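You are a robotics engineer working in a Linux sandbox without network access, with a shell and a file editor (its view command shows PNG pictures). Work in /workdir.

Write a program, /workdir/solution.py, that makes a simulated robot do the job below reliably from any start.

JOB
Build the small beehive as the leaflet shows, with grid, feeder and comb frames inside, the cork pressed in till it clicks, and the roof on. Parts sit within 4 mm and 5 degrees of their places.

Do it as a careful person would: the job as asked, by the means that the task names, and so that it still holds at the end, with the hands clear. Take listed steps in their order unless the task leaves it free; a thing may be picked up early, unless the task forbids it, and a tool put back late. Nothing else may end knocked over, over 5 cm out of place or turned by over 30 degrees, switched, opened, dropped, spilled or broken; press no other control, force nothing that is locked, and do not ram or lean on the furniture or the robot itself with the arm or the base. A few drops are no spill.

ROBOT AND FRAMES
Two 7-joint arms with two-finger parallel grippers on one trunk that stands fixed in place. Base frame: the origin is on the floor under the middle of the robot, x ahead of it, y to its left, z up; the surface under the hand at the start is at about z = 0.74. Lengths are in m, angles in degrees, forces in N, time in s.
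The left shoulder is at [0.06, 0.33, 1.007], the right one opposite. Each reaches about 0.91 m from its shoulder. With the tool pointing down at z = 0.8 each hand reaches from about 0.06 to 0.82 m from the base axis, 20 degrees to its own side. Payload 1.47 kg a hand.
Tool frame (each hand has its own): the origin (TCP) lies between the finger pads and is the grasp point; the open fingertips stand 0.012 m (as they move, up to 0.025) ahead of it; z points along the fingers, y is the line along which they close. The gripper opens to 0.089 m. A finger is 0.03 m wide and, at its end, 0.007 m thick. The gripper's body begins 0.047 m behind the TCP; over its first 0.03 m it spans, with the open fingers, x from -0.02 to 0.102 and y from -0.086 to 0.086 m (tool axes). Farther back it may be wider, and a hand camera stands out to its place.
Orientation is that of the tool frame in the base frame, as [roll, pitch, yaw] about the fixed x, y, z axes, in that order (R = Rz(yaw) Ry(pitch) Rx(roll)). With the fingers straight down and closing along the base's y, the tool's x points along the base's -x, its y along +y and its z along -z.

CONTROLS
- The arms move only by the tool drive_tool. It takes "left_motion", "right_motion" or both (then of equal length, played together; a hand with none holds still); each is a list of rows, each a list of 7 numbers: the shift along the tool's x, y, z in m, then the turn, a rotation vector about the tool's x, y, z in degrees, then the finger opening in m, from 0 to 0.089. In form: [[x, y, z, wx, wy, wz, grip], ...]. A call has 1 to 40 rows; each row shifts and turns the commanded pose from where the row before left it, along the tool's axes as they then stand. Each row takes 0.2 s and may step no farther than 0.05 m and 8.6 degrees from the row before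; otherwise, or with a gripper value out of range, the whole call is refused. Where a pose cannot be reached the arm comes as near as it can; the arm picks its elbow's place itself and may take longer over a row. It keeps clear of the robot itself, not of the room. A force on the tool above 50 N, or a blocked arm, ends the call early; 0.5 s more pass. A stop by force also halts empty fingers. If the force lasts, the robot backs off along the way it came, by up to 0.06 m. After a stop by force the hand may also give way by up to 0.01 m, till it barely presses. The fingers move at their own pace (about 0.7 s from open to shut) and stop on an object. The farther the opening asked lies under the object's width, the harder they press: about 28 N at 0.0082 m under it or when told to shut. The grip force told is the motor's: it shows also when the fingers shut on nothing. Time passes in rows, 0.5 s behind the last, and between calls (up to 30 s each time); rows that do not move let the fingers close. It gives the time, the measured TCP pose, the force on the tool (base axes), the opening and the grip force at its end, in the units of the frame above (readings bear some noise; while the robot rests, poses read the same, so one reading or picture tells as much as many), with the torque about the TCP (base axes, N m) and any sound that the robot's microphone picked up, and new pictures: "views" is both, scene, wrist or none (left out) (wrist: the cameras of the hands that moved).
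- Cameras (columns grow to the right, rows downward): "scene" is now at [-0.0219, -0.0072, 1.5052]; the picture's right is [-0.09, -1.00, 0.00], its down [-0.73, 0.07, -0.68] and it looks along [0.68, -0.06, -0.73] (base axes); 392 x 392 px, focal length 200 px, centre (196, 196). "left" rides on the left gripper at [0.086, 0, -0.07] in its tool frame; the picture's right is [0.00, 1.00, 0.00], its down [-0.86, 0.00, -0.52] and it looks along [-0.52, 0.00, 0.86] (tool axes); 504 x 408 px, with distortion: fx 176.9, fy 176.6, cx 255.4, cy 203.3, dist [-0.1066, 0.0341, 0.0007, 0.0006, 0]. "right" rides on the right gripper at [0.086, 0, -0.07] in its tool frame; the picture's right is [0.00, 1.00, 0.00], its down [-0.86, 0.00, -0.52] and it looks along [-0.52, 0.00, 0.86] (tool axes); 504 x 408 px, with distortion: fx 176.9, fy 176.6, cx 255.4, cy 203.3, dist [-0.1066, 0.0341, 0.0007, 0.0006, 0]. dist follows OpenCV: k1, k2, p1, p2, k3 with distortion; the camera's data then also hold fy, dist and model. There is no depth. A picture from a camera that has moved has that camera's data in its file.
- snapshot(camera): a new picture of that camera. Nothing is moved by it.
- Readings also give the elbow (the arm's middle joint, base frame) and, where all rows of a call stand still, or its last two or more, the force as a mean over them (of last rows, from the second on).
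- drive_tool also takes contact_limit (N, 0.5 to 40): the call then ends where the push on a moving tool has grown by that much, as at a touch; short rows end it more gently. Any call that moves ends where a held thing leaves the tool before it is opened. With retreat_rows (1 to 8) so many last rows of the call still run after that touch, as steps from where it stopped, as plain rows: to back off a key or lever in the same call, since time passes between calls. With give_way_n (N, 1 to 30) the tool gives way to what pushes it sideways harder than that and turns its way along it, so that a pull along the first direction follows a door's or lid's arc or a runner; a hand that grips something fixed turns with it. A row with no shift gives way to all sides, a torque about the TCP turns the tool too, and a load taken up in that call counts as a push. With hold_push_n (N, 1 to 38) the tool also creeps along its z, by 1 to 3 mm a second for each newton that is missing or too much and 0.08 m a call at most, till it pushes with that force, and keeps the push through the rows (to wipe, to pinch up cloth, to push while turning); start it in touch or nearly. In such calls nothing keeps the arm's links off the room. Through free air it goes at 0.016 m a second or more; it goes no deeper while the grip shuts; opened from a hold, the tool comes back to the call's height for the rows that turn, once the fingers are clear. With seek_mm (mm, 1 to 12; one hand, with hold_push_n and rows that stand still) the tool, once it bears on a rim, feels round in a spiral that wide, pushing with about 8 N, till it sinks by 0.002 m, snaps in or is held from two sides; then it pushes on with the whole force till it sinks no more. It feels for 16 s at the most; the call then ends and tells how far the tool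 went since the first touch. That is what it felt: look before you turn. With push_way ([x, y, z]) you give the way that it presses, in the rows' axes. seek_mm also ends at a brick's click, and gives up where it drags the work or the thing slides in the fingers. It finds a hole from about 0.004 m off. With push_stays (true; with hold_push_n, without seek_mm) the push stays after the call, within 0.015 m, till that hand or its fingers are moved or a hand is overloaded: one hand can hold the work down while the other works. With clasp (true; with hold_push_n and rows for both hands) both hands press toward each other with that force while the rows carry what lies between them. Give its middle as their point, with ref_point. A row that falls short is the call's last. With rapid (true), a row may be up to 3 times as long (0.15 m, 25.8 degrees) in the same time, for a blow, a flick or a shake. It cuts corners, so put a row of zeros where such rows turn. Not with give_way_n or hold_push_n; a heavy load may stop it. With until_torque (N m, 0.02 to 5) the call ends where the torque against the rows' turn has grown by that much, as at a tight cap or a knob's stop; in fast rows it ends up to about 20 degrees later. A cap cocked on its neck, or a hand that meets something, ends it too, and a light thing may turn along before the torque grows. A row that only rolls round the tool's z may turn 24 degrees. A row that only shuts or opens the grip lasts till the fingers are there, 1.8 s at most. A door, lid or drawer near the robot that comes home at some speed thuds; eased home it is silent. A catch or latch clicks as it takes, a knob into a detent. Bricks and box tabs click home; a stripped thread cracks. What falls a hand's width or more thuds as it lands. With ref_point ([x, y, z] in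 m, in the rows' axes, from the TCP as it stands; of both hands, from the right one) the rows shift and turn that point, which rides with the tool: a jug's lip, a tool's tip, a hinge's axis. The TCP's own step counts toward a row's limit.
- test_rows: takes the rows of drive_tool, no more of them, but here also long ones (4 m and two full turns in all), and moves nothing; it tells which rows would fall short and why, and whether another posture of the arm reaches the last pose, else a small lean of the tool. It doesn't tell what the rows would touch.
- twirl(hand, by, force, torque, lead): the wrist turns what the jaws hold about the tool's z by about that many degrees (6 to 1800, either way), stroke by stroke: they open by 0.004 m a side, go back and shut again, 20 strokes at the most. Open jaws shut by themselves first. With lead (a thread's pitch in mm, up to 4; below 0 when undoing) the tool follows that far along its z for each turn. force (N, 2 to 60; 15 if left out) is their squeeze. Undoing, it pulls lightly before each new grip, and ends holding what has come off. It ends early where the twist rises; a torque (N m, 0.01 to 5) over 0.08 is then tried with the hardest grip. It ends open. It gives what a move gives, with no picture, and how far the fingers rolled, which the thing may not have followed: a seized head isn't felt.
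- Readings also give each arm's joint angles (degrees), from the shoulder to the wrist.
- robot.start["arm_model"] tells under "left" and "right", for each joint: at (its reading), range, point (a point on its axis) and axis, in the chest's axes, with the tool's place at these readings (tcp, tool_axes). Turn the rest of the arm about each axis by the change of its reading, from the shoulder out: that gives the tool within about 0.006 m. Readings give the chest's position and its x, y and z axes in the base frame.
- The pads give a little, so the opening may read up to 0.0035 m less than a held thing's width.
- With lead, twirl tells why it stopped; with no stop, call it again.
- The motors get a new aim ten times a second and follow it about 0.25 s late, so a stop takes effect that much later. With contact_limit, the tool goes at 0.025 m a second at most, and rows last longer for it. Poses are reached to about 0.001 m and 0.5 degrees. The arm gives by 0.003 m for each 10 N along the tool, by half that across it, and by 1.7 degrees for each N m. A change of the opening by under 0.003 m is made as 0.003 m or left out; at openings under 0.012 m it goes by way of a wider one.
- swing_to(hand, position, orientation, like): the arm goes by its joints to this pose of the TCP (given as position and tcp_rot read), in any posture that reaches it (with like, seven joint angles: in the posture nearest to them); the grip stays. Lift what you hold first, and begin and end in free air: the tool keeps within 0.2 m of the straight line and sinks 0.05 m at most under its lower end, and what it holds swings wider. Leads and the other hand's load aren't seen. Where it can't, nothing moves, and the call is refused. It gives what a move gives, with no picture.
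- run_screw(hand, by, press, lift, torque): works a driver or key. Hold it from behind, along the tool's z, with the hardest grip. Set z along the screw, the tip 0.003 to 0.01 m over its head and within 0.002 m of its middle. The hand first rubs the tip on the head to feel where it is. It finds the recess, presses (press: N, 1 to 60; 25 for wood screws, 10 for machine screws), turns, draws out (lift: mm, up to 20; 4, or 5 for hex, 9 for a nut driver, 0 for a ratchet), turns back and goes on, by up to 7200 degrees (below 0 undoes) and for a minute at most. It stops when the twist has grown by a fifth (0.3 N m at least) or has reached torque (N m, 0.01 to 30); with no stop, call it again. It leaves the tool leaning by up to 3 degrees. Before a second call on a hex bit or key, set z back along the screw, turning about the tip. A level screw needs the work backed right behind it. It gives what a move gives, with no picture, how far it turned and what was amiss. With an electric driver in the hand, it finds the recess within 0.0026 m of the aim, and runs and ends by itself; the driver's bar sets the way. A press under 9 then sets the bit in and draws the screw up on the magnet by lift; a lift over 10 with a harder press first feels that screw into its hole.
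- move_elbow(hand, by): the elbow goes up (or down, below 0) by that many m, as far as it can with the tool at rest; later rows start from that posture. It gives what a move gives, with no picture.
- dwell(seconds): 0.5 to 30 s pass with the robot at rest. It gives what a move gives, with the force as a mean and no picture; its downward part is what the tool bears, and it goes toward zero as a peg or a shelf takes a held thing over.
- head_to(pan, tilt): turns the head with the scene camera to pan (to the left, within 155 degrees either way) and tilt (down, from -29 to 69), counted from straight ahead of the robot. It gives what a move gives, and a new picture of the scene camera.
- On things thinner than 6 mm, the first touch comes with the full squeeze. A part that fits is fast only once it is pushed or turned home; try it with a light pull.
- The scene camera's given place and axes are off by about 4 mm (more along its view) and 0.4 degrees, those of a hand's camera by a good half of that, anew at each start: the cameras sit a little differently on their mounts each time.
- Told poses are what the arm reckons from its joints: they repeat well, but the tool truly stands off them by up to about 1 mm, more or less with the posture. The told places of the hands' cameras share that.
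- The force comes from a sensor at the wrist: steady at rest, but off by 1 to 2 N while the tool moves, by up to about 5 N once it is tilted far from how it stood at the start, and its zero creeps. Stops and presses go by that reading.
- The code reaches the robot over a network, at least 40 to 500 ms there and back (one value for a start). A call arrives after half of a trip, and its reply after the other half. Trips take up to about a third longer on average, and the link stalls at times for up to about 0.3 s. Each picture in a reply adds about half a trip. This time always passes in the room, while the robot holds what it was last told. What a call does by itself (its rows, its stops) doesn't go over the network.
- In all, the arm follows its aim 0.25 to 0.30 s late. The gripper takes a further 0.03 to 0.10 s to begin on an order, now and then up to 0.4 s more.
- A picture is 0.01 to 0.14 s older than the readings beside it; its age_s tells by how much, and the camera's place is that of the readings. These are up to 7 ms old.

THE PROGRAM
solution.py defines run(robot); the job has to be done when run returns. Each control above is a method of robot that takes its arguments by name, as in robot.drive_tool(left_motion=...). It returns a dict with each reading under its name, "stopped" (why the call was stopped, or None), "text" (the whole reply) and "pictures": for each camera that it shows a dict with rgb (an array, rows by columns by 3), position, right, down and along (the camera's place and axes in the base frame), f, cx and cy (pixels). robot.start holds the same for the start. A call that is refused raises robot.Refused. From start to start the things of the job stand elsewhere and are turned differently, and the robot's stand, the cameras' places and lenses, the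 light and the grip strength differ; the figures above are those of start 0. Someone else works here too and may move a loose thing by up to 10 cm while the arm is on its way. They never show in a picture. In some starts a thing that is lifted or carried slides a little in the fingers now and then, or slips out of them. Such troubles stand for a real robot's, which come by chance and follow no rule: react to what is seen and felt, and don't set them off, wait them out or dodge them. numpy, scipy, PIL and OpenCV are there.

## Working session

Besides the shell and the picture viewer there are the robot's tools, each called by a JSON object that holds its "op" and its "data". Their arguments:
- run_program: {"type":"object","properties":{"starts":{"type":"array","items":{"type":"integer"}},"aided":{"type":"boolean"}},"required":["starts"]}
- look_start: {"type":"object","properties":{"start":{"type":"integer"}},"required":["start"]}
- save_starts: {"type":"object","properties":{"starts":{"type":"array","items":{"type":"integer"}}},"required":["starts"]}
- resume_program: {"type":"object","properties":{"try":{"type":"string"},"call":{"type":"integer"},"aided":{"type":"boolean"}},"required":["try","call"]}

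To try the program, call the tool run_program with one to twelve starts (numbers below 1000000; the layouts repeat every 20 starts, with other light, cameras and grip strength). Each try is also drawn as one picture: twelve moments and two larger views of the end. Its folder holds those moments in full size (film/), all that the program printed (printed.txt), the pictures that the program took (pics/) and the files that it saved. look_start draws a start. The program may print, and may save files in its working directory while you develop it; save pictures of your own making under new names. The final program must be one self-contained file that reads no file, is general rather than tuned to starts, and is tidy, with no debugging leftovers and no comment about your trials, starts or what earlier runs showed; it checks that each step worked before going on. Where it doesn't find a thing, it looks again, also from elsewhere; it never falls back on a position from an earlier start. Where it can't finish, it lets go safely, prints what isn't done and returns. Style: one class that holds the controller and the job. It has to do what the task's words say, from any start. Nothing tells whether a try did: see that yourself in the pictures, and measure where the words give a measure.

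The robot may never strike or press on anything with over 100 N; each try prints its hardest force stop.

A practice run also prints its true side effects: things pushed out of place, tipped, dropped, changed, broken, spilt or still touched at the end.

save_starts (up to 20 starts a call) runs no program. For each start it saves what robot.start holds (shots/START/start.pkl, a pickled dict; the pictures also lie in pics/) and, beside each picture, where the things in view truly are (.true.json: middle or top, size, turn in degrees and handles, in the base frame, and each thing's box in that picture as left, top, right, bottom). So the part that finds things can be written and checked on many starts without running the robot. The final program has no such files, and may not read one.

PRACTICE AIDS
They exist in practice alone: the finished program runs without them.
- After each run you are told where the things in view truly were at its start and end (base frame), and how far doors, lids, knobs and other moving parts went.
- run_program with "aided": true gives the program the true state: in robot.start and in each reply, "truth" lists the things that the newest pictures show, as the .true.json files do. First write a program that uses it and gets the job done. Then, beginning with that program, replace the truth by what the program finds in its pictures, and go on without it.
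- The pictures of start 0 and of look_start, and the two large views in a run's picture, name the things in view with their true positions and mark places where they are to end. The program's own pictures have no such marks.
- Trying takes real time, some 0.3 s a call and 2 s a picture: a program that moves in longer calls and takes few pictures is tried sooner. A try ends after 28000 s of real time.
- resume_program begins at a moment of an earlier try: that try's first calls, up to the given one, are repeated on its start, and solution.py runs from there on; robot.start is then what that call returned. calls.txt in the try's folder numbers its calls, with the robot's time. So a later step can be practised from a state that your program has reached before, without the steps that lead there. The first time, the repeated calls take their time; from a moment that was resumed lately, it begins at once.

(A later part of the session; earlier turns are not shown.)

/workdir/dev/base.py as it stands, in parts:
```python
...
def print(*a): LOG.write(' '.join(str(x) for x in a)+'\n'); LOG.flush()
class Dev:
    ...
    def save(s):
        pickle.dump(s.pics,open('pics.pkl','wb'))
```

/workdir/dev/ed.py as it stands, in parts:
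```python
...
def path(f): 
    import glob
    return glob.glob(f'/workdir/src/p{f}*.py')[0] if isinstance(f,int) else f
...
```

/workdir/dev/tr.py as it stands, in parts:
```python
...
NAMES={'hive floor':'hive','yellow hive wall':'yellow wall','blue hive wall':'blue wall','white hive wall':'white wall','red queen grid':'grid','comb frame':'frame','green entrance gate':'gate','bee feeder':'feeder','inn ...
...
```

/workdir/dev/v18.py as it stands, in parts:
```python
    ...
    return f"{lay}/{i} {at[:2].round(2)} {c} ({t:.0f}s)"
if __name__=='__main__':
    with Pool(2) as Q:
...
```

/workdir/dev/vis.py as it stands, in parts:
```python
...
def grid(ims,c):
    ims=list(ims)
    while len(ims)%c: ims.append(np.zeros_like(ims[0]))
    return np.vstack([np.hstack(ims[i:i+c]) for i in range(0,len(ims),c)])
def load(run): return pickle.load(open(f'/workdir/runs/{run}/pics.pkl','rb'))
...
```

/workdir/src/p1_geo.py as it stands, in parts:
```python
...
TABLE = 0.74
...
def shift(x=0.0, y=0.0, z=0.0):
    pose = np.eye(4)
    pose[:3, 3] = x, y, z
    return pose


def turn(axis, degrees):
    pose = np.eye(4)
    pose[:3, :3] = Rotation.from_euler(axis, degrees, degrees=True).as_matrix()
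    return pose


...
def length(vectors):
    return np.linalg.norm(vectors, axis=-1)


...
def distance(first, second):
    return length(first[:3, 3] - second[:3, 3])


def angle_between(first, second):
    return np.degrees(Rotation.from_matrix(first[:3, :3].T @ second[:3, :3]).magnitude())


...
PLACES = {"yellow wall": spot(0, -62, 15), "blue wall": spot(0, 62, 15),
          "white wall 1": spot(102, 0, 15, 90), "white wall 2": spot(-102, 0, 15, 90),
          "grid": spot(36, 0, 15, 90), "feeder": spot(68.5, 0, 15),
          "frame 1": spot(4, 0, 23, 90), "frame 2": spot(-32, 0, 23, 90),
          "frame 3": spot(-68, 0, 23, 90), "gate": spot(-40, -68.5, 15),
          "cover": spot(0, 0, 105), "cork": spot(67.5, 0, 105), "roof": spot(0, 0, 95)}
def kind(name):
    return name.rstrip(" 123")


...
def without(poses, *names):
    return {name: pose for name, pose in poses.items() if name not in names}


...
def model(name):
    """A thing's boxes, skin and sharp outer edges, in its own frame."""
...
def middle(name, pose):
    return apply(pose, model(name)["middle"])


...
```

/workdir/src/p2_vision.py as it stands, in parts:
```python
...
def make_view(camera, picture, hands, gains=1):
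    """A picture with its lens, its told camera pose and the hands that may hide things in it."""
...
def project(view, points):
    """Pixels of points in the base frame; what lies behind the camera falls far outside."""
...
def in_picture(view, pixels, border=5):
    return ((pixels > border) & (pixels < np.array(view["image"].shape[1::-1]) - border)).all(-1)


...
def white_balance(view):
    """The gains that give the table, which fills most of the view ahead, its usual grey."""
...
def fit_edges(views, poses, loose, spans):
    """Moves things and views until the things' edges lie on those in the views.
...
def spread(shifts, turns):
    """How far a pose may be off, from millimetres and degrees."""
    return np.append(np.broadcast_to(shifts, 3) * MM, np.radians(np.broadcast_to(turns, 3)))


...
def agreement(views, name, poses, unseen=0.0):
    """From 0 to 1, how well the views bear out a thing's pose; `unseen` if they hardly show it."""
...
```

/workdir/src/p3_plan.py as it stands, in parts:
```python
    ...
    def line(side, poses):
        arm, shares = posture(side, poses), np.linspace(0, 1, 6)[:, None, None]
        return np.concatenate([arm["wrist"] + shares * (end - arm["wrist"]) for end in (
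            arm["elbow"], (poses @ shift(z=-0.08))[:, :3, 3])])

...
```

{"op": "run_program", "data": {"starts": [410,411,412,413,414,415,416,417,418,419]}}

```text
start 410: the program ran to its end; ended at 1045 s after 537 calls; force stops 0; side effects: none; picture: runs/058_start410/film.png
truly, at the start (base frame, m): hive floor middle [0.566, -0.016, 0.807], turned -101.0 degrees; yellow hive wall middle [0.553, 0.302, 0.8], turned -75.0 degrees; blue hive wall middle [0.615, 0.318, 0.8], turned -75.0 degrees; white hive wall middle [0.458, 0.395, 0.8], turned -75.0 degrees; white hive wall middle [0.495, 0.252, 0.8], turned -75.0 degrees; red queen grid middle [0.394, 0.378, 0.799], turned -75.0 degrees; comb frame middle [0.431, 0.235, 0.796], turned -75.0 degrees; comb frame middle [0.33, 0.361, 0.796], turned -75.0 degrees; comb frame middle [0.372, 0.219, 0.796], turned -76.0 degrees; green entrance gate middle [0.323, 0.196, 0.754], turned 105.0 degrees; bee feeder middle [0.366, -0.091, 0.782], turned -140.0 degrees; inner cover middle [0.383, -0.273, 0.753], turned -89.0 degrees; hive roof middle [0.563, -0.333, 0.775], turned -89.0 degrees; cork middle [0.337, 0.091, 0.752], turned 122.0 degrees; panel board middle [0.477, 0.323, 0.771], turned -75.0 degrees
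truly, at the end (base frame, m): hive floor middle [0.567, -0.017, 0.807], turned -102.0 degrees; yellow hive wall middle [0.519, -0.007, 0.8], turned -102.0 degrees; green entrance gate middle [0.512, 0.035, 0.788], turned -102.0 degrees; hive roof middle [0.583, -0.02, 0.87], turned -102.0 degrees; panel board middle [0.476, 0.323, 0.771], turned -75.0 degrees
Setback: the fingers have missed the cover.
The hive is built.

start 411: the program ran to its end; ended at 1310 s after 558 calls; force stops 0; side effects: none; picture: runs/058_start411/film.png
truly, at the start (base frame, m): hive floor middle [0.647, -0.112, 0.807], turned 84.0 degrees; yellow hive wall middle [0.632, 0.176, 0.8], turned -84.0 degrees; blue hive wall middle [0.695, 0.182, 0.8], turned -84.0 degrees; white hive wall middle [0.551, 0.282, 0.8], turned -84.0 degrees; white hive wall middle [0.567, 0.134, 0.8], turned -84.0 degrees; red queen grid middle [0.485, 0.274, 0.799], turned -84.0 degrees; comb frame middle [0.501, 0.127, 0.796], turned -84.0 degrees; comb frame middle [0.419, 0.267, 0.796], turned -84.0 degrees; comb frame middle [0.435, 0.12, 0.796], turned -84.0 degrees; green entrance gate middle [0.729, 0.061, 0.754], turned -69.0 degrees; bee feeder middle [0.473, -0.072, 0.782], turned 13.0 degrees; inner cover middle [0.439, -0.434, 0.753], turned -90.0 degrees; hive roof middle [0.735, -0.463, 0.775], turned 22.0 degrees; cork middle [0.499, -0.177, 0.752], turned 110.0 degrees
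truly, at the end (base frame, m): hive floor middle [0.614, -0.109, 0.807], turned 85.0 degrees; blue hive wall middle [0.539, -0.103, 0.8], turned 85.0 degrees; white hive wall middle [0.608, -0.007, 0.8], turned 175.0 degrees; hive roof middle [0.598, -0.107, 0.87], turned 86.0 degrees
The hive is built.

start 412: the program ran to its end; ended at 1249 s after 600 calls; force stops 0; side effects: none; picture: runs/058_start412/film.png
truly, at the start (base frame, m): hive floor middle [0.639, -0.125, 0.807], turned 162.0 degrees; yellow hive wall middle [0.653, 0.219, 0.8], turned -80.0 degrees; blue hive wall middle [0.716, 0.23, 0.8], turned -80.0 degrees; white hive wall middle [0.565, 0.318, 0.8], turned -80.0 degrees; white hive wall middle [0.592, 0.173, 0.8], turned -80.0 degrees; red queen grid middle [0.5, 0.306, 0.799], turned -80.0 degrees; comb frame middle [0.527, 0.161, 0.796], turned -80.0 degrees; comb frame middle [0.435, 0.294, 0.796], turned -80.0 degrees; comb frame middle [0.462, 0.149, 0.796], turned -80.0 degrees; green entrance gate middle [0.653, 0.436, 0.745], turned 74.0 degrees; bee feeder middle [0.444, -0.027, 0.782], turned 16.0 degrees; inner cover middle [0.446, -0.424, 0.753], turned -87.0 degrees; hive roof middle [0.681, -0.462, 0.775], turned 171.0 degrees; cork middle [0.431, -0.181, 0.752], turned 28.0 degrees; panel board middle [0.578, 0.246, 0.771], turned -80.0 degrees
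truly, at the end (base frame, m): hive floor middle [0.604, -0.123, 0.807], turned 164.0 degrees; yellow hive wall middle [0.617, -0.077, 0.8], turned 164.0 degrees; blue hive wall middle [0.585, -0.195, 0.8], turned 164.0 degrees; white hive wall middle [0.502, -0.109, 0.8], turned -106.0 degrees; green entrance gate middle [0.66, -0.073, 0.788], turned 164.0 degrees; hive roof middle [0.6, -0.139, 0.87], turned 164.0 degrees
Setback: the gate has left the fingers.
The hive is built.

start 413: the program ran to its end; ended at 1104 s after 475 calls; force stops 0; side effects: none; picture: runs/058_start413/film.png
truly, at the start (base frame, m): hive floor middle [0.6, -0.1, 0.807], turned -90.0 degrees; yellow hive wall middle [0.669, 0.219, 0.8], turned -82.0 degrees; blue hive wall middle [0.732, 0.228, 0.8], turned -82.0 degrees; white hive wall middle [0.585, 0.322, 0.8], turned -82.0 degrees; white hive wall middle [0.605, 0.176, 0.8], turned -82.0 degrees; red queen grid middle [0.519, 0.313, 0.799], turned -82.0 degrees; comb frame middle [0.54, 0.167, 0.796], turned -82.0 degrees; comb frame middle [0.454, 0.304, 0.796], turned -82.0 degrees; comb frame middle [0.474, 0.158, 0.796], turned -82.0 degrees; green entrance gate middle [0.676, 0.421, 0.75], turned 104.0 degrees; bee feeder middle [0.432, -0.148, 0.782], turned 2.0 degrees; inner cover middle [0.447, -0.419, 0.753], turned -97.0 degrees; hive roof middle [0.664, -0.448, 0.775], turned -83.0 degrees; cork middle [0.764, -0.199, 0.752], turned 58.0 degrees
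truly, at the end (base frame, m): hive floor middle [0.6, -0.1, 0.807], turned -90.0 degrees; yellow hive wall middle [0.552, -0.101, 0.8], turned -90.0 degrees; white hive wall middle [0.614, 0.002, 0.8], turned -180.0 degrees; green entrance gate middle [0.536, -0.061, 0.788], turned -90.0 degrees; hive roof middle [0.614, -0.099, 0.87], turned -90.0 degrees
The hive is built.

start 414: the program ran to its end; ended at 1182 s after 566 calls; force stops 0; side effects: none; picture: runs/058_start414/film.png
truly, at the start (base frame, m): hive floor middle [0.643, -0.125, 0.807], turned -97.0 degrees; yellow hive wall middle [0.634, 0.16, 0.8], turned -90.0 degrees; blue hive wall middle [0.698, 0.16, 0.8], turned -90.0 degrees; white hive wall middle [0.565, 0.274, 0.8], turned -90.0 degrees; white hive wall middle [0.565, 0.126, 0.8], turned -90.0 degrees; red queen grid middle [0.499, 0.274, 0.799], turned -90.0 degrees; comb frame middle [0.499, 0.126, 0.796], turned -90.0 degrees; comb frame middle [0.433, 0.274, 0.796], turned -90.0 degrees; comb frame middle [0.433, 0.126, 0.796], turned -90.0 degrees; green entrance gate middle [0.526, 0.4, 0.745], turned 7.0 degrees; bee feeder middle [0.407, -0.188, 0.782], turned 67.0 degrees; inner cover middle [0.457, -0.389, 0.753], turned -102.0 degrees; hive roof middle [0.656, -0.402, 0.775], turned -91.0 degrees; cork middle [0.497, -0.09, 0.752], turned -148.0 degrees; panel board middle [0.565, 0.2, 0.771], turned -90.0 degrees
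truly, at the end (base frame, m): hive floor middle [0.642, -0.125, 0.807], turned -96.0 degrees; yellow hive wall middle [0.594, -0.118, 0.8], turned -96.0 degrees; white hive wall middle [0.668, -0.025, 0.8], turned 174.0 degrees; green entrance gate middle [0.583, -0.076, 0.788], turned -96.0 degrees; hive roof middle [0.657, -0.126, 0.87], turned -96.0 degrees
Setback: the cover is not where it was.
The hive is built.

start 415: the program ran to its end; ended at 933 s after 483 calls; force stops 0; side effects: none; picture: runs/058_start415/film.png
truly, at the start (base frame, m): hive floor middle [0.537, -0.12, 0.807], turned 88.0 degrees; yellow hive wall middle [0.534, 0.16, 0.8], turned -90.0 degrees; blue hive wall middle [0.598, 0.16, 0.8], turned -90.0 degrees; white hive wall middle [0.465, 0.274, 0.8], turned -90.0 degrees; white hive wall middle [0.465, 0.126, 0.8], turned -90.0 degrees; red queen grid middle [0.399, 0.274, 0.799], turned -90.0 degrees; comb frame middle [0.399, 0.126, 0.796], turned -90.0 degrees; comb frame middle [0.333, 0.274, 0.796], turned -90.0 degrees; comb frame middle [0.333, 0.126, 0.796], turned -90.0 degrees; green entrance gate middle [0.519, 0.391, 0.745], turned -147.0 degrees; bee feeder middle [0.321, -0.17, 0.782], turned 166.0 degrees; inner cover middle [0.347, -0.455, 0.753], turned -98.0 degrees; hive roof middle [0.548, -0.435, 0.775], turned -85.0 degrees; cork middle [0.394, -0.092, 0.752], turned -73.0 degrees; panel board middle [0.465, 0.2, 0.771], turned -90.0 degrees; leaflet middle [0.784, -0.232, 0.873], turned -87.0 degrees
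truly, at the end (base frame, m): hive floor middle [0.538, -0.12, 0.807], turned 89.0 degrees; blue hive wall middle [0.464, -0.117, 0.8], turned 89.0 degrees; white hive wall middle [0.527, -0.017, 0.8], turned 179.0 degrees; white hive wall middle [0.522, -0.221, 0.8], turned 179.0 degrees; hive roof middle [0.523, -0.12, 0.87], turned -91.0 degrees
The hive is built.

start 416: the program ran to its end; ended at 931 s after 476 calls; force stops 0; side effects: none; picture: runs/058_start416/film.png
truly, at the start (base frame, m): hive floor middle [0.52, -0.063, 0.807], turned 73.0 degrees; yellow hive wall middle [0.544, 0.204, 0.8], turned -89.0 degrees; blue hive wall middle [0.607, 0.204, 0.8], turned -89.0 degrees; white hive wall middle [0.474, 0.317, 0.8], turned -89.0 degrees; white hive wall middle [0.475, 0.169, 0.8], turned -89.0 degrees; red queen grid middle [0.408, 0.317, 0.799], turned -89.0 degrees; comb frame middle [0.409, 0.169, 0.796], turned -89.0 degrees; comb frame middle [0.342, 0.316, 0.796], turned -89.0 degrees; comb frame middle [0.343, 0.168, 0.796], turned -89.0 degrees; green entrance gate middle [0.403, 0.434, 0.745], turned 173.0 degrees; bee feeder middle [0.322, -0.126, 0.782], turned -110.0 degrees; inner cover middle [0.35, -0.404, 0.753], turned -96.0 degrees; hive roof middle [0.545, -0.382, 0.775], turned -98.0 degrees; cork middle [0.333, -0.25, 0.752], turned 132.0 degrees; panel board middle [0.474, 0.243, 0.771], turned -89.0 degrees
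truly, at the end (base frame, m): hive floor middle [0.521, -0.063, 0.807], turned 73.0 degrees; blue hive wall middle [0.45, -0.04, 0.8], turned 73.0 degrees; white hive wall middle [0.476, -0.155, 0.8], turned 163.0 degrees; hive roof middle [0.508, -0.058, 0.87], turned -107.0 degrees
The hive is built.

start 417: the program ran to its end; ended at 935 s after 476 calls; force stops 0; side effects: none; picture: runs/058_start417/film.png
truly, at the start (base frame, m): hive floor middle [0.52, -0.129, 0.807], turned -98.0 degrees; yellow hive wall middle [0.542, 0.153, 0.8], turned -90.0 degrees; blue hive wall middle [0.606, 0.154, 0.8], turned -90.0 degrees; white hive wall middle [0.472, 0.267, 0.8], turned -90.0 degrees; white hive wall middle [0.473, 0.119, 0.8], turned -90.0 degrees; red queen grid middle [0.406, 0.266, 0.799], turned -90.0 degrees; comb frame middle [0.407, 0.118, 0.796], turned -90.0 degrees; comb frame middle [0.34, 0.266, 0.796], turned -90.0 degrees; comb frame middle [0.341, 0.118, 0.796], turned -90.0 degrees; green entrance gate middle [0.626, 0.34, 0.755], turned 30.0 degrees; bee feeder middle [0.299, -0.044, 0.782], turned 8.0 degrees; inner cover middle [0.379, -0.395, 0.753], turned -86.0 degrees; hive roof middle [0.628, -0.457, 0.775], turned 4.0 degrees; cork middle [0.377, -0.228, 0.752], turned -173.0 degrees; panel board middle [0.473, 0.193, 0.771], turned -90.0 degrees
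truly, at the end (base frame, m): hive floor middle [0.52, -0.129, 0.807], turned -98.0 degrees; yellow hive wall middle [0.472, -0.124, 0.8], turned -98.0 degrees; green entrance gate middle [0.462, -0.082, 0.788], turned -97.0 degrees; hive roof middle [0.535, -0.131, 0.87], turned 82.0 degrees
The hive is built.

start 418: the program ran to its end; ended at 1030 s after 489 calls; force stops 0; side effects: none; picture: runs/058_start418/film.png
truly, at the start (base frame, m): hive floor middle [0.583, -0.156, 0.807], turned 82.0 degrees; yellow hive wall middle [0.584, 0.11, 0.8], turned -90.0 degrees; blue hive wall middle [0.648, 0.11, 0.8], turned -90.0 degrees; white hive wall middle [0.515, 0.224, 0.8], turned -90.0 degrees; white hive wall middle [0.515, 0.076, 0.8], turned -90.0 degrees; red queen grid middle [0.449, 0.224, 0.799], turned -90.0 degrees; comb frame middle [0.449, 0.076, 0.796], turned -90.0 degrees; comb frame middle [0.383, 0.224, 0.796], turned -90.0 degrees; comb frame middle [0.383, 0.076, 0.796], turned -90.0 degrees; green entrance gate middle [0.652, 0.337, 0.745], turned -127.0 degrees; bee feeder middle [0.33, -0.098, 0.782], turned -177.0 degrees; inner cover middle [0.396, -0.374, 0.753], turned -90.0 degrees; hive roof middle [0.621, -0.448, 0.775], turned -95.0 degrees; cork middle [0.427, -0.19, 0.752], turned 92.0 degrees; panel board middle [0.515, 0.15, 0.771], turned -90.0 degrees
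truly, at the end (base frame, m): hive floor middle [0.584, -0.155, 0.807], turned 82.0 degrees; blue hive wall middle [0.511, -0.144, 0.8], turned 82.0 degrees; hive roof middle [0.57, -0.152, 0.87], turned -98.0 degrees
The hive is built.

start 419: the program ran to its end; ended at 988 s after 476 calls; force stops 0; side effects: none; picture: runs/058_start419/film.png
truly, at the start (base frame, m): hive floor middle [0.482, -0.029, 0.807], turned -91.0 degrees; yellow hive wall middle [0.519, 0.22, 0.8], turned -93.0 degrees; blue hive wall middle [0.582, 0.217, 0.8], turned -93.0 degrees; white hive wall middle [0.456, 0.338, 0.8], turned -93.0 degrees; white hive wall middle [0.448, 0.19, 0.8], turned -93.0 degrees; red queen grid middle [0.39, 0.341, 0.799], turned -93.0 degrees; comb frame middle [0.382, 0.194, 0.796], turned -93.0 degrees; comb frame middle [0.324, 0.345, 0.796], turned -93.0 degrees; comb frame middle [0.316, 0.197, 0.796], turned -93.0 degrees; bee feeder middle [0.303, -0.166, 0.782], turned 73.0 degrees; inner cover middle [0.354, -0.372, 0.753], turned -100.0 degrees; hive roof middle [0.57, -0.431, 0.775], turned -84.0 degrees; cork middle [0.244, 0.11, 0.752], turned 133.0 degrees; panel board middle [0.452, 0.264, 0.771], turned -93.0 degrees; leaflet middle [0.754, -0.049, 0.873], turned -91.0 degrees
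truly, at the end (base frame, m): hive floor middle [0.483, -0.03, 0.807], turned -92.0 degrees; yellow hive wall middle [0.434, -0.029, 0.8], turned -92.0 degrees; white hive wall middle [0.495, -0.133, 0.8], turned 178.0 degrees; green entrance gate middle [0.42, 0.011, 0.788], turned -92.0 degrees; hive roof middle [0.498, -0.031, 0.87], turned -92.0 degrees; panel board middle [0.452, 0.264, 0.771], turned -93.0 degrees
The hive is built.
```

```bash
cd /workdir; ls runs/058_start410 runs/058_start410/film; ls runs/058_start410/pics | wc -l; ls runs/058_start410/pics | tail -8; ls dev | tr '\n' ' '; cat dev/ck3.py | head -40
```

```text
runs/058_start410:
calls.txt
film
film.png
pics
printed.txt
solution.py

runs/058_start410/film:
00_0s.png
01_30s.png
02_96s.png
03_146s.png
04_207s.png
05_291s.png
06_365s.png
07_503s.png
08_701s.png
09_814s.png
10_899s.png
11_1045s.png
298
577_right.json
577_right.png
578_left.json
578_left.png
581_right.json
581_right.png
582_left.json
582_left.png
acc.py b1.py b2.py ba.py ba2.py ba3.py base.py big.py build.sh c1.py c2.py c3.py cases.txt ck.py ck2.py ck3.py col1.py col2.py col3.py cols.pkl cols2.pkl cols3.pkl cr.py dims.py e1.py e2.py e3.py e4.py e5.py e6.py e7.py e8.py ed.py exp.sh final_v1.py final_v2.py final_v3.py final_v4.py final_v5.py final_v6.py fs.py hook.py lay.py lg.sh m1.py m2.pkl m2.py m2v.py m3.pkl m3.py m4.py m5.py mc.py mem.py mv.py pv.py q1.py q10.py q2.py q3.py q4.py q5.py q5b.py q6.py q7.py q8.py q9.py rk.py rk2.py sb.py slips.py sm.sh src_bak1 src_bak10 src_bak11 src_bak12 src_bak13 src_bak14 src_bak15 src_bak16 src_bak17 src_bak18 src_bak19 src_bak2 src_bak3 src_bak4 src_bak5 src_bak6 src_bak7 src_bak8 src_bak9 st.py stress.py stress.sh sv.py t1.py t10.py t2.py t3.py t4.py t5.py t6.py t7.py t8.py t9.py tr.py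 v1.py v10.py v11.py v12.py v13.py v14.py v15.py v16.py v17.py v18.py v19.py v2.py v20.py v21.py v22.py v23.py v24.py v25.py v26.py v3.py v4.py v5.py v6.py v7.py v8.py v9.py vis.py w1.py w2.py w3.py w4.py w5.py w6.py x1.py x2.py y1.py y2.py ylib.py z1.py z2.py zf.py zg.py zm.py zp.py zz.py from tr import *
import re,copy
from multiprocessing import Pool
D=[]
for r in sorted(glob.glob('/workdir/runs/02[02]_*')):
    L=open(r+'/log.txt').read(); m=re.search(r' m(\d+) [lr]{2} \| cork .*hive',L)
    if not m: continue
    d=mload(r.split('/')[-1],m[1],True); D.append(d)
def one(a):
    r,z,p,top,rb=a
    SHAPES['cork']=[cylinder('cork',0,r,z,top),cylinder('cork',0,p,0,z)]; model.cache_clear(); out=[]
    e=model('cork')['edges']; k=length(e[:,0,:2])>(r-.1)*MM; e[k,0,:2]*=np.interp(e[k,0,2]/MM,(z,top),(rb/r,1))[:,None]
    for d in D:
        b=builder(d); g=b.freedom('cork'); P={**d['after']['poses'],'cork':b.poses['cork']}
        v,q,mv=fit_edges(d['views'],P,[g],(4,3,2,2,1.5)); out.append([*p6(mv[0]),agreement(v,'cork',q)])
    o=np.array(out); return a,np.median(o,0)[[0,2,4,6]].round(2),o[:,4].round(0).astype(int)
with Pool(2) as P:
    for x in P.imap(one,[(13.6,6,9,24,13.6)]): print(*x)
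```

View /workdir/runs/058_start412/film.png

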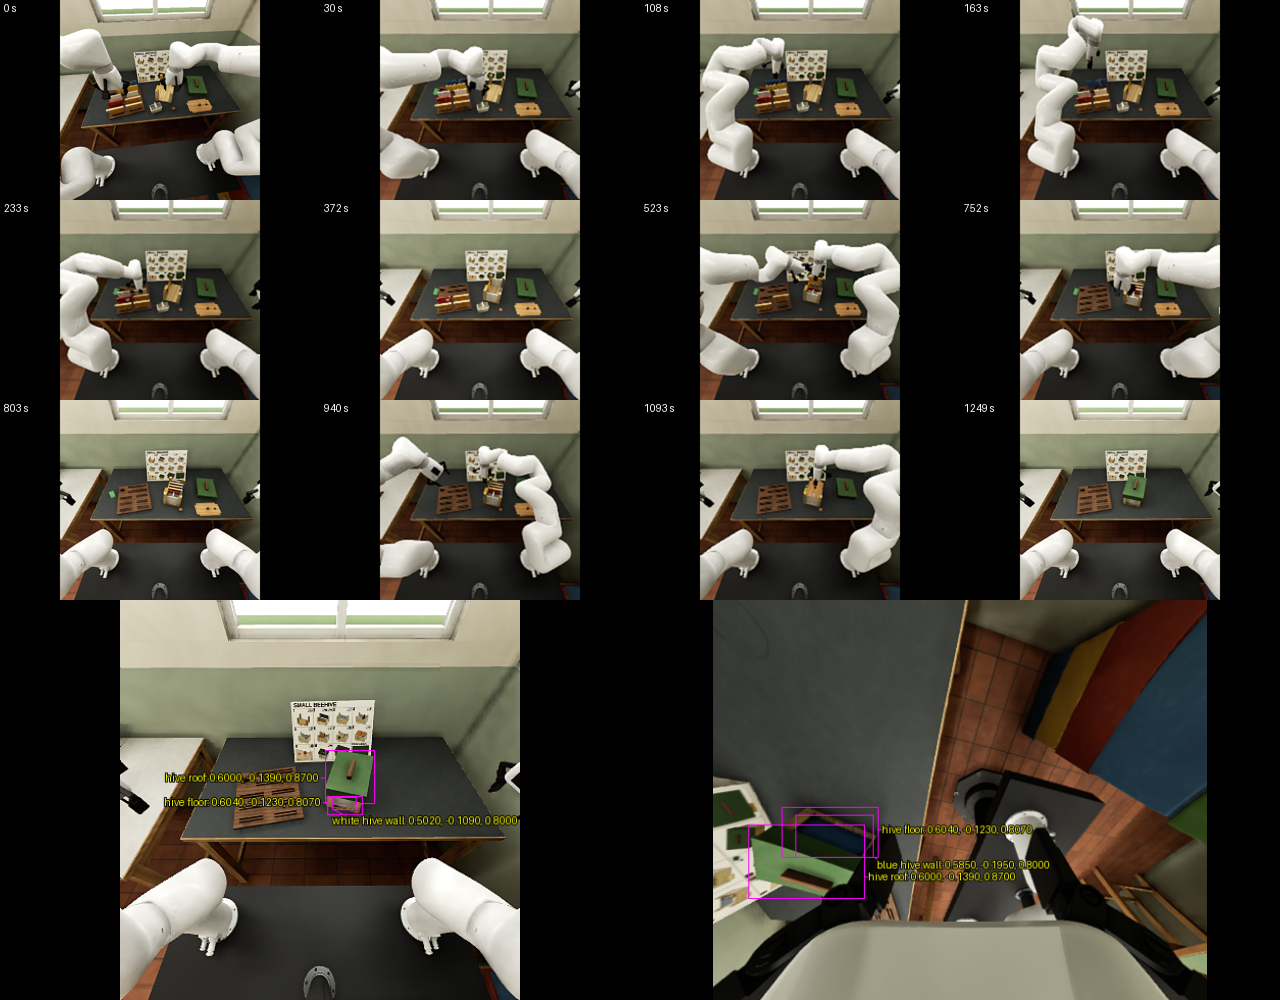

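```bash
cd /workdir && tail -45 runs/058_start410/calls.txt | cut -c1-170; ls runs/058_start410/pics | grep png | tail -40 | tr '\n' ' '; cat runs/058_start410/pics/582_left.json | head -c 600; echo; grep -n "^PLACES" -A16 src/p1_geo.py; head -20 dev/zf.py dev/zg.py dev/zm.py dev/zp.py | cut -c1-200
```

```text
493 970.3 s drive_tool
494 972.3 s drive_tool
495 973.1 s drive_tool
496 974.3 s drive_tool
497 975.1 s drive_tool
498 983.1 s drive_tool
499 984.6 s drive_tool
500 985.9 s drive_tool
501 985.9 s snapshot
502 986.0 s snapshot
503 989.5 s drive_tool
504 992.1 s swing_to
505 994.8 s drive_tool
506 996.0 s drive_tool
507 997.5 s swing_to
508 1000.0 s drive_tool
509 1000.1 s snapshot
510 1001.4 s drive_tool
511 1003.4 s drive_tool
512 1003.5 s snapshot
513 1006.2 s drive_tool
514 1007.2 s drive_tool
515 1008.3 s drive_tool
516 1010.9 s drive_tool
517 1014.2 s drive_tool
518 1015.4 s drive_tool
519 1018.7 s swing_to
520 1021.0 s swing_to
521 1023.4 s swing_to
522 1023.4 s test_rows
523 1023.5 s snapshot
524 1023.6 s snapshot
525 1025.6 s drive_tool
526 1026.6 s drive_tool
527 1031.4 s drive_tool
528 1031.5 s snapshot
529 1031.6 s snapshot
530 1033.4 s drive_tool
531 1035.4 s drive_tool
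532 1035.5 s snapshot
533 1035.6 s snapshot
534 1039.3 s swing_to
535 1041.9 s drive_tool
536 1043.1 s drive_tool
537 1045.2 s swing_to
442_right.png 444_right.png 446_right.png 450_right.png 456_right.png 459_right.png 471_right.png 472_left.png 476_right.png 477_left.png 480_right.png 481_left.png 486_scene.png 487_scene.png 489_left.png 491_left.png 493_left.png 495_left.png 498_left.png 502_right.png 504_right.png 506_right.png 508_right.png 511_right.png 519_right.png 522_right.png 534_right.png 535_left.png 539_right.png 540_left.png 549_right.png 550_left.png 557_right.png 561_right.png 572_right.png 573_left.png 577_right.png 578_left.png 581_right.png 582_left.png {"position": [0.3418, 0.0644, 1.107], "right": [-0.086, 0.8461, -0.5261], "down": [0.6324, 0.4544, 0.6274], "along": [0.7699, -0.2787, -0.5742], "f": 176.9, "cx": 255.4, "cy": 203.3, "fy": 176.6, "dist": [-0.1066, 0.0341, 0.0007, 0.0006, 0], "model": "radial", "age_s": 0.053}
155:PLACES = {"yellow wall": spot(0, -62, 15), "blue wall": spot(0, 62, 15),
156-          "white wall 1": spot(102, 0, 15, 90), "white wall 2": spot(-102, 0, 15, 90),
157-          "grid": spot(36, 0, 15, 90), "feeder": spot(68.5, 0, 15),
158-          "frame 1": spot(4, 0, 23, 90), "frame 2": spot(-32, 0, 23, 90),
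159-          "frame 3": spot(-68, 0, 23, 90), "gate": spot(-40, -68.5, 15),
160-          "cover": spot(0, 0, 105), "cork": spot(67.5, 0, 105), "roof": spot(0, 0, 95)}
161-
162-
163-def kind(name):
164-    return name.rstrip(" 123")
165-
166-
167-# The full rack is found by the upper parts of its coloured panels.
168-SHAPES["panels"] = [(material, np.array([limits[0] + x * MM, limits[1] + y * MM, [0.06, 0.102]]),
169-                     False)
170-                    for name, (x, y) in SLOTS.items()
171-                    for material, limits, _ in SHAPES[kind(name)][:1]
==> dev/zf.py <==
"""zf.py run name half i j.. : overlays of the pose that find() logged"""
from tr import *
import re
ims=[]; n=sys.argv[2]; h=int(sys.argv[3]); f=max(1,110//h); L=open(f'/workdir/runs/{sys.argv[1]}/log.txt').read()
for i in sys.argv[4:]:
    d=mload(sys.argv[1],i); P=d['after']['poses']
    q=np.array(re.search(rf'find m{i} {n} True \(([^)]*)\)',L)[1].split(),float)
    P[n]=nudge([*q[:3]*MM,*np.radians(q[3:])])@shift(*-model(n)['middle'])
    for v in sorted(d['views'],key=lambda v:-len(visible_edges(v,n,P))/distance(v['pose'],P[n]))[:6]:
        u=project(v,middle(n,P[n])[None])[0]
        v['image']=255*(np.clip(v['image'],0,255)/255)**0.7
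        im=overlay(v,P,f,[n]); im=im if v['camera']=='scene' else im[::-1,::-1]
        im=cv2.getRectSubPix(np.ascontiguousarray(im),(2*h*f,2*h*f),tuple(((u*f).round()+.5).tolist()))
        ims.append(im if v['camera']=='scene' else im[::-1,::-1])
vis.save('a',vis.grid(ims,6))

==> dev/zg.py <==
"""zg.py run name half i.. : plain and overlaid zooms"""
from tr import *
ims=[]; n=sys.argv[2]; h=int(sys.argv[3]); f=max(1,200//h)
for i in sys.argv[4:]:
    d=mload(sys.argv[1],i,True); P=d['after']['poses']
    for v in d['views']:
        u=project(v,middle(n,P[n])[None])[0]
        if not in_picture(v,u): continue
        v['image']=255*(np.clip(v['image'],0,255)/255)**0.7
        for N in ([],[n,'yellow wall']):
            im=overlay(v,P,f,N) if N else vis.up(np.uint8(v['image']),f)[::-1,::-1]
            im=im if v['camera']=='scene' else im[::-1,::-1]
            im=cv2.getRectSubPix(np.ascontiguousarray(im),(2*h*f,2*h*f),tuple(((u*f).round()+.5).tolist()))
            ims.append(im if v['camera']=='scene' else im[::-1,::-1])
vis.save('a',vis.grid(ims,min(4,len(ims))))

==> dev/zm.py <==
"""zm.py run:i:view:name[:f] ... : zoomed overlays"""
from tr import *
ims=[]
for a in sys.argv[1:]:
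    r,i,k,n,*f=a.split(':'); d=mload(r,i,True); P=d['after']['poses']
    ims.append(overlay(d['views'][int(k)],P,int(f[0]) if f else 6,n.split(','),(900,640)))
vis.save('a',vis.grid(ims,min(2,len(ims))))

==> dev/zp.py <==
"""zp.py run i name half 'x y z rx ry rz'...: overlays of given poses"""
from tr import *
ims=[]; n=sys.argv[3]; h=int(sys.argv[4]); f=max(1,110//h)
d=mload(sys.argv[1],sys.argv[2]); P=d['after']['poses']; V=d['views']
G=[evidence(v,without(P,n)) for v in V]
for a in sys.argv[5:]:
    q=np.array(a.replace(',',' ').split(),float)
    P[n]=nudge([*q[:3]*MM,*np.radians(q[3:])])@shift(*-model(n)['middle'])
    print(agreement(V,n,P),support(n,P),colour_scores(V,G,n,P[n][None]),colour_scores(V,[np.maximum(g,-.1) for g in G],n,P[n][None]),P[n][:3,1].round(2))
    if a is sys.argv[5]: S=sorted(range(len(V)),key=lambda k:-len(visible_edges(V[k],n,P))/distance(V[k]['pose'],P[n]))[:6]
    for ev in (0,1)[:1+(a is sys.argv[5])]:
      for k in S:
        v=dict(V[k]); u=project(v,middle(n,P[n])[None])[0]
        v['image']=255*(np.clip(v['image'],0,255)/255)**0.7 if not ev else np.repeat(np.float32(G[k][layers(model(n)['materials'])[0]])[...,None]*120+128,3,2)
        im=overlay(v,P,f,[n]); im=im if v['camera']=='scene' else im[::-1,::-1]
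        im=cv2.getRectSubPix(np.ascontiguousarray(im),(2*h*f,2*h*f),tuple(((u*f).round()+.5).tolist()))
        ims.append(im if v['camera']=='scene' else im[::-1,::-1])
vis.save('a',vis.grid(ims,6))
```

```bash
cd /workdir/dev && export OMP_NUM_THREADS=1 OPENBLAS_NUM_THREADS=1 PYTHONPATH=.:$PYTHONPATH; cat > ends058.txt <<'E'
410 hive floor middle [0.567, -0.017, 0.807], turned -102.0 degrees; yellow hive wall middle [0.519, -0.007, 0.8], turned -102.0 degrees; green entrance gate middle [0.512, 0.035, 0.788], turned -102.0 degrees; hive roof middle [0.583, -0.02, 0.87], turned -102.0 degrees
411 hive floor middle [0.614, -0.109, 0.807], turned 85.0 degrees; blue hive wall middle [0.539, -0.103, 0.8], turned 85.0 degrees; white hive wall middle [0.608, -0.007, 0.8], turned 175.0 degrees; hive roof middle [0.598, -0.107, 0.87], turned 86.0 degrees
412 hive floor middle [0.604, -0.123, 0.807], turned 164.0 degrees; yellow hive wall middle [0.617, -0.077, 0.8], turned 164.0 degrees; blue hive wall middle [0.585, -0.195, 0.8], turned 164.0 degrees; white hive wall middle [0.502, -0.109, 0.8], turned -106.0 degrees; green entrance gate middle [0.66, -0.073, 0.788], turned 164.0 degrees; hive roof middle [0.6, -0.139, 0.87], turned 164.0 degrees
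413 hive floor middle [0.6, -0.1, 0.807], turned -90.0 degrees; yellow hive wall middle [0.552, -0.101, 0.8], turned -90.0 degrees; white hive wall middle [0.614, 0.002, 0.8], turned -180.0 degrees; green entrance gate middle [0.536, -0.061, 0.788], turned -90.0 degrees; hive roof middle [0.614, -0.099, 0.87], turned -90.0 degrees
414 hive floor middle [0.642, -0.125, 0.807], turned -96.0 degrees; yellow hive wall middle [0.594, -0.118, 0.8], turned -96.0 degrees; white hive wall middle [0.668, -0.025, 0.8], turned 174.0 degrees; green entrance gate middle [0.583, -0.076, 0.788], turned -96.0 degrees; hive roof middle [0.657, -0.126, 0.87], turned -96.0 degrees
415 hive floor middle [0.538, -0.12, 0.807], turned 89.0 degrees; blue hive wall middle [0.464, -0.117, 0.8], turned 89.0 degrees; white hive wall middle [0.527, -0.017, 0.8], turned 179.0 degrees; white hive wall middle [0.522, -0.221, 0.8], turned 179.0 degrees; hive roof middle [0.523, -0.12, 0.87], turned -91.0 degrees
416 hive floor middle [0.521, -0.063, 0.807], turned 73.0 degrees; blue hive wall middle [0.45, -0.04, 0.8], turned 73.0 degrees; white hive wall middle [0.476, -0.155, 0.8], turned 163.0 degrees; hive roof middle [0.508, -0.058, 0.87], turned -107.0 degrees
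417 hive floor middle [0.52, -0.129, 0.807], turned -98.0 degrees; yellow hive wall middle [0.472, -0.124, 0.8], turned -98.0 degrees; green entrance gate middle [0.462, -0.082, 0.788], turned -97.0 degrees; hive roof middle [0.535, -0.131, 0.87], turned 82.0 degrees
418 hive floor middle [0.584, -0.155, 0.807], turned 82.0 degrees; blue hive wall middle [0.511, -0.144, 0.8], turned 82.0 degrees; hive roof middle [0.57, -0.152, 0.87], turned -98.0 degrees
419 hive floor middle [0.483, -0.03, 0.807], turned -92.0 degrees; yellow hive wall middle [0.434, -0.029, 0.8], turned -92.0 degrees; white hive wall middle [0.495, -0.133, 0.8], turned 178.0 degrees; green entrance gate middle [0.42, 0.011, 0.788], turned -92.0 degrees; hive roof middle [0.498, -0.031, 0.87], turned -92.0 degrees
E
cat > vf.py <<'E'
"""vf.py RUN: true end offsets (endsRUN.txt), and inner parts measured in the program's own pictures"""
from tr import *
import re,os
from multiprocessing import Pool
from PIL import Image
RUN=sys.argv[1]
def one(line):
    s=line[:3]; T=[(NAMES[m[1]],np.array(eval(m[2])),float(m[3])) for m in re.finditer(r'([a-z][a-z ]*) middle (\[[^\]]*\]), turned ([-\d.]+)',line)]
    H=shift(*T[0][1])@turn('z',T[0][2])@shift(*-model('hive')['middle']); H[2,3]=TABLE
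    out=s+' true:'
    for n,c,y in T[1:]:
        if n in('rack','leaflet'): continue
        o=min(((c-middle(k,H@PLACES[k]))*1000 for k in PLACES if kind(k)==n),key=length)
        out+=f" {n} {length(o):.1f}mm/{(y-T[0][2]+45)%90-45:.0f}d"
    F=sorted(glob.glob(f'/workdir/runs/{RUN}_start{s}/pics/*.png'),key=lambda f:int(os.path.basename(f).split('_')[0])); G={}; V=[]
    for f in F:
        cam=f.split('_')[-1][:-4]; j=json.load(open(f[:-4]+'.json')); j['rgb']=np.array(Image.open(f).convert('RGB')).astype(float)
        if cam not in G: G[cam]=white_balance(make_view(cam,j,[]))
        if cam!='scene' and F.index(f)>len(F)*.35: V.append((f,cam,j))
    P={'hive':H,**{k:H@p for k,p in PLACES.items()}}; ims=[]
    for parts,shown in ((['grid','feeder','frame 1','frame 2','frame 3'],without(P,'cover','cork','roof','gate')),(['gate'],without(P,'cover','cork','roof')),(['cover','cork'],without(P,'roof'))):
        R=[]
        for f,cam,j in V:
            v=make_view(cam,j,[],G[cam])
            if not in_picture(v,project(v,middle(parts[0],P[parts[0]])[None]),40)[0]: continue
            v2,Q,_=fit_edges([v],shown,[(list(shown),H,spread(2.5,.7))],(4,3,2))
            R.append((min(agreement(v2,n,Q) for n in parts)*(1+.2*(distance(v['pose'],H)<.3)),f,v2[0],Q))
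        R.sort(key=lambda r:-r[0]); sc,f,v,Q=R[0]
        _,Z,_=fit_edges([v],Q,[([n],shift(*middle(n,Q[n])),spread(3,3)) for n in parts],(3,2,2))
        out+=f"\n     {os.path.basename(f)} "+' '.join(f"{n} {length(middle(n,Z[n])-middle(n,Q[n]))*1000:.1f}mm/{angle_between(Z[n],Q[n]):.1f}d ({agreement([v],n,Q):.2f})" for n in parts)
        u=project(v,middle(parts[-1] if parts[0]!='grid' else 'frame 1',Q[parts[-1] if parts[0]!='grid' else 'frame 1'])[None]+[0,0,.03*(parts[0]=='grid')])[0]
        h=int(np.clip(177*(.13 if parts[0]=='grid' else .07)/length(v['pose'][:3,3]-middle(parts[-1],Q[parts[-1]])),30,170))
        im=cv2.resize(cv2.getRectSubPix(np.uint8(255*(np.clip(v['image'],0,255)/255)**.8),(2*h,2*h),tuple(u.tolist())),(280,280),interpolation=cv2.INTER_CUBIC)[::-1,::-1].copy()
        cv2.putText(im,s,(4,18),0,.6,(255,0,255),2); ims.append(im)
    return out,ims
if __name__=='__main__':
    with Pool(2) as P: R=P.map(one,open(f'ends{RUN}.txt').read().strip().split('\n'))
    for o,_ in R: print(o)
    vis.save('a',vis.grid(sum([i for _,i in R],[]),6))
E
time python3 vf.py 058
```

```text
410 true: yellow wall 1.0mm/0d gate 1.0mm/0d roof 1.4mm/0d
     440_right.png grid 0.5mm/0.6d (0.95) feeder 0.7mm/0.3d (0.95) frame 1 0.3mm/0.8d (0.87) frame 2 0.3mm/1.7d (0.78) frame 3 0.2mm/1.6d (0.81)
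     430_left.png gate 0.7mm/0.3d (1.00)
     539_right.png cover 0.3mm/0.1d (0.86) cork 1.3mm/0.7d (0.77)
411 true: blue wall 0.9mm/0d white wall 0.9mm/0d roof 1.4mm/1d
     422_right.png grid 0.5mm/0.6d (0.87) feeder 0.4mm/0.7d (0.99) frame 1 0.6mm/0.5d (0.84) frame 2 0.3mm/0.3d (0.97) frame 3 0.3mm/0.4d (0.95)
     485_right.png gate 0.7mm/0.3d (1.00)
     574_right.png cover 0.5mm/0.1d (0.93) cork 0.7mm/0.0d (0.89)
412 true: yellow wall 0.3mm/0d blue wall 1.6mm/0d white wall 0.4mm/0d gate 0.3mm/0d roof 1.7mm/0d
     543_right.png grid 1.4mm/0.8d (0.82) feeder 0.9mm/2.1d (0.80) frame 1 0.8mm/1.4d (0.88) frame 2 0.2mm/1.1d (0.90) frame 3 0.3mm/1.7d (0.83)
     546_right.png gate 1.1mm/0.7d (0.93)
     615_left.png cover 0.2mm/0.2d (0.91) cork 0.9mm/0.1d (0.87)
413 true: yellow wall 1.0mm/0d white wall 1.0mm/0d gate 1.0mm/0d roof 1.5mm/0d
     363_right.png grid 1.2mm/0.8d (0.96) feeder 1.7mm/0.9d (0.88) frame 1 0.8mm/1.0d (0.72) frame 2 0.3mm/1.1d (0.90) frame 3 0.4mm/1.0d (0.97)
     415_right.png gate 0.9mm/1.7d (0.87)
     487_right.png cover 0.3mm/0.2d (0.97) cork 1.2mm/0.7d (0.94)
414 true: yellow wall 2.0mm/0d white wall 0.4mm/0d gate 2.6mm/0d roof 0.8mm/0d
     459_left.png grid 0.2mm/0.4d (1.00) feeder 0.8mm/0.2d (0.83) frame 1 0.7mm/1.2d (0.92) frame 2 0.6mm/0.6d (0.88) frame 3 0.2mm/0.8d (0.93)
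     578_right.png gate 0.7mm/0.6d (0.97)
     579_left.png cover 0.4mm/0.3d (0.92) cork 0.7mm/0.3d (0.79)
415 true: blue wall 1.8mm/0d white wall 2.3mm/0d white wall 1.1mm/0d roof 0.6mm/0d
     411_left.png grid 1.4mm/0.8d (0.94) feeder 1.2mm/0.6d (0.91) frame 1 1.2mm/1.4d (0.79) frame 2 0.7mm/1.7d (0.86) frame 3 0.4mm/0.9d (0.95)
     500_right.png gate 0.5mm/0.2d (1.00)
     491_left.png cover 0.5mm/0.2d (0.93) cork 0.7mm/1.4d (0.90)
416 true: blue wall 1.2mm/0d white wall 1.4mm/0d roof 1.6mm/0d
     361_right.png grid 1.0mm/0.2d (0.97) feeder 1.6mm/0.9d (0.95) frame 1 1.1mm/0.5d (0.68) frame 2 3.0mm/2.3d (0.40) frame 3 0.5mm/1.4d (1.00)
     413_right.png gate 0.9mm/0.9d (0.90)
     485_left.png cover 0.2mm/0.1d (0.90) cork 1.8mm/0.4d (0.90)
417 true: yellow wall 1.7mm/0d gate 1.5mm/1d roof 0.5mm/0d
     408_left.png grid 1.1mm/0.7d (1.00) feeder 0.6mm/1.1d (0.93) frame 1 0.7mm/0.3d (0.68) frame 2 1.4mm/2.0d (0.68) frame 3 2.4mm/2.5d (0.65)
     453_right.png gate 1.3mm/0.9d (0.98)
     484_right.png cover 0.3mm/0.2d (0.95) cork 1.3mm/0.8d (0.90)
418 true: blue wall 1.0mm/0d roof 1.3mm/0d
     385_left.png grid 0.7mm/0.3d (1.00) feeder 1.2mm/0.7d (0.92) frame 1 0.9mm/0.7d (0.87) frame 2 0.7mm/1.0d (0.90) frame 3 0.5mm/0.6d (0.94)
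     457_right.png gate 1.0mm/0.5d (0.81)
     498_left.png cover 0.3mm/0.2d (0.90) cork 1.1mm/0.7d (0.87)
419 true: yellow wall 1.2mm/0d white wall 0.8mm/0d gate 1.4mm/0d roof 0.7mm/0d
     407_left.png grid 1.1mm/1.6d (1.00) feeder 2.9mm/1.1d (0.96) frame 1 2.5mm/2.2d (0.61) frame 2 0.9mm/0.4d (1.00) frame 3 0.3mm/0.8d (0.96)
     415_right.png gate 0.4mm/1.3d (0.86)
     487_right.png cover 0.8mm/0.2d (0.92) cork 0.5mm/0.1d (0.88)
real	2m24.231s
user	3m58.245s
sys	0m8.101s
```

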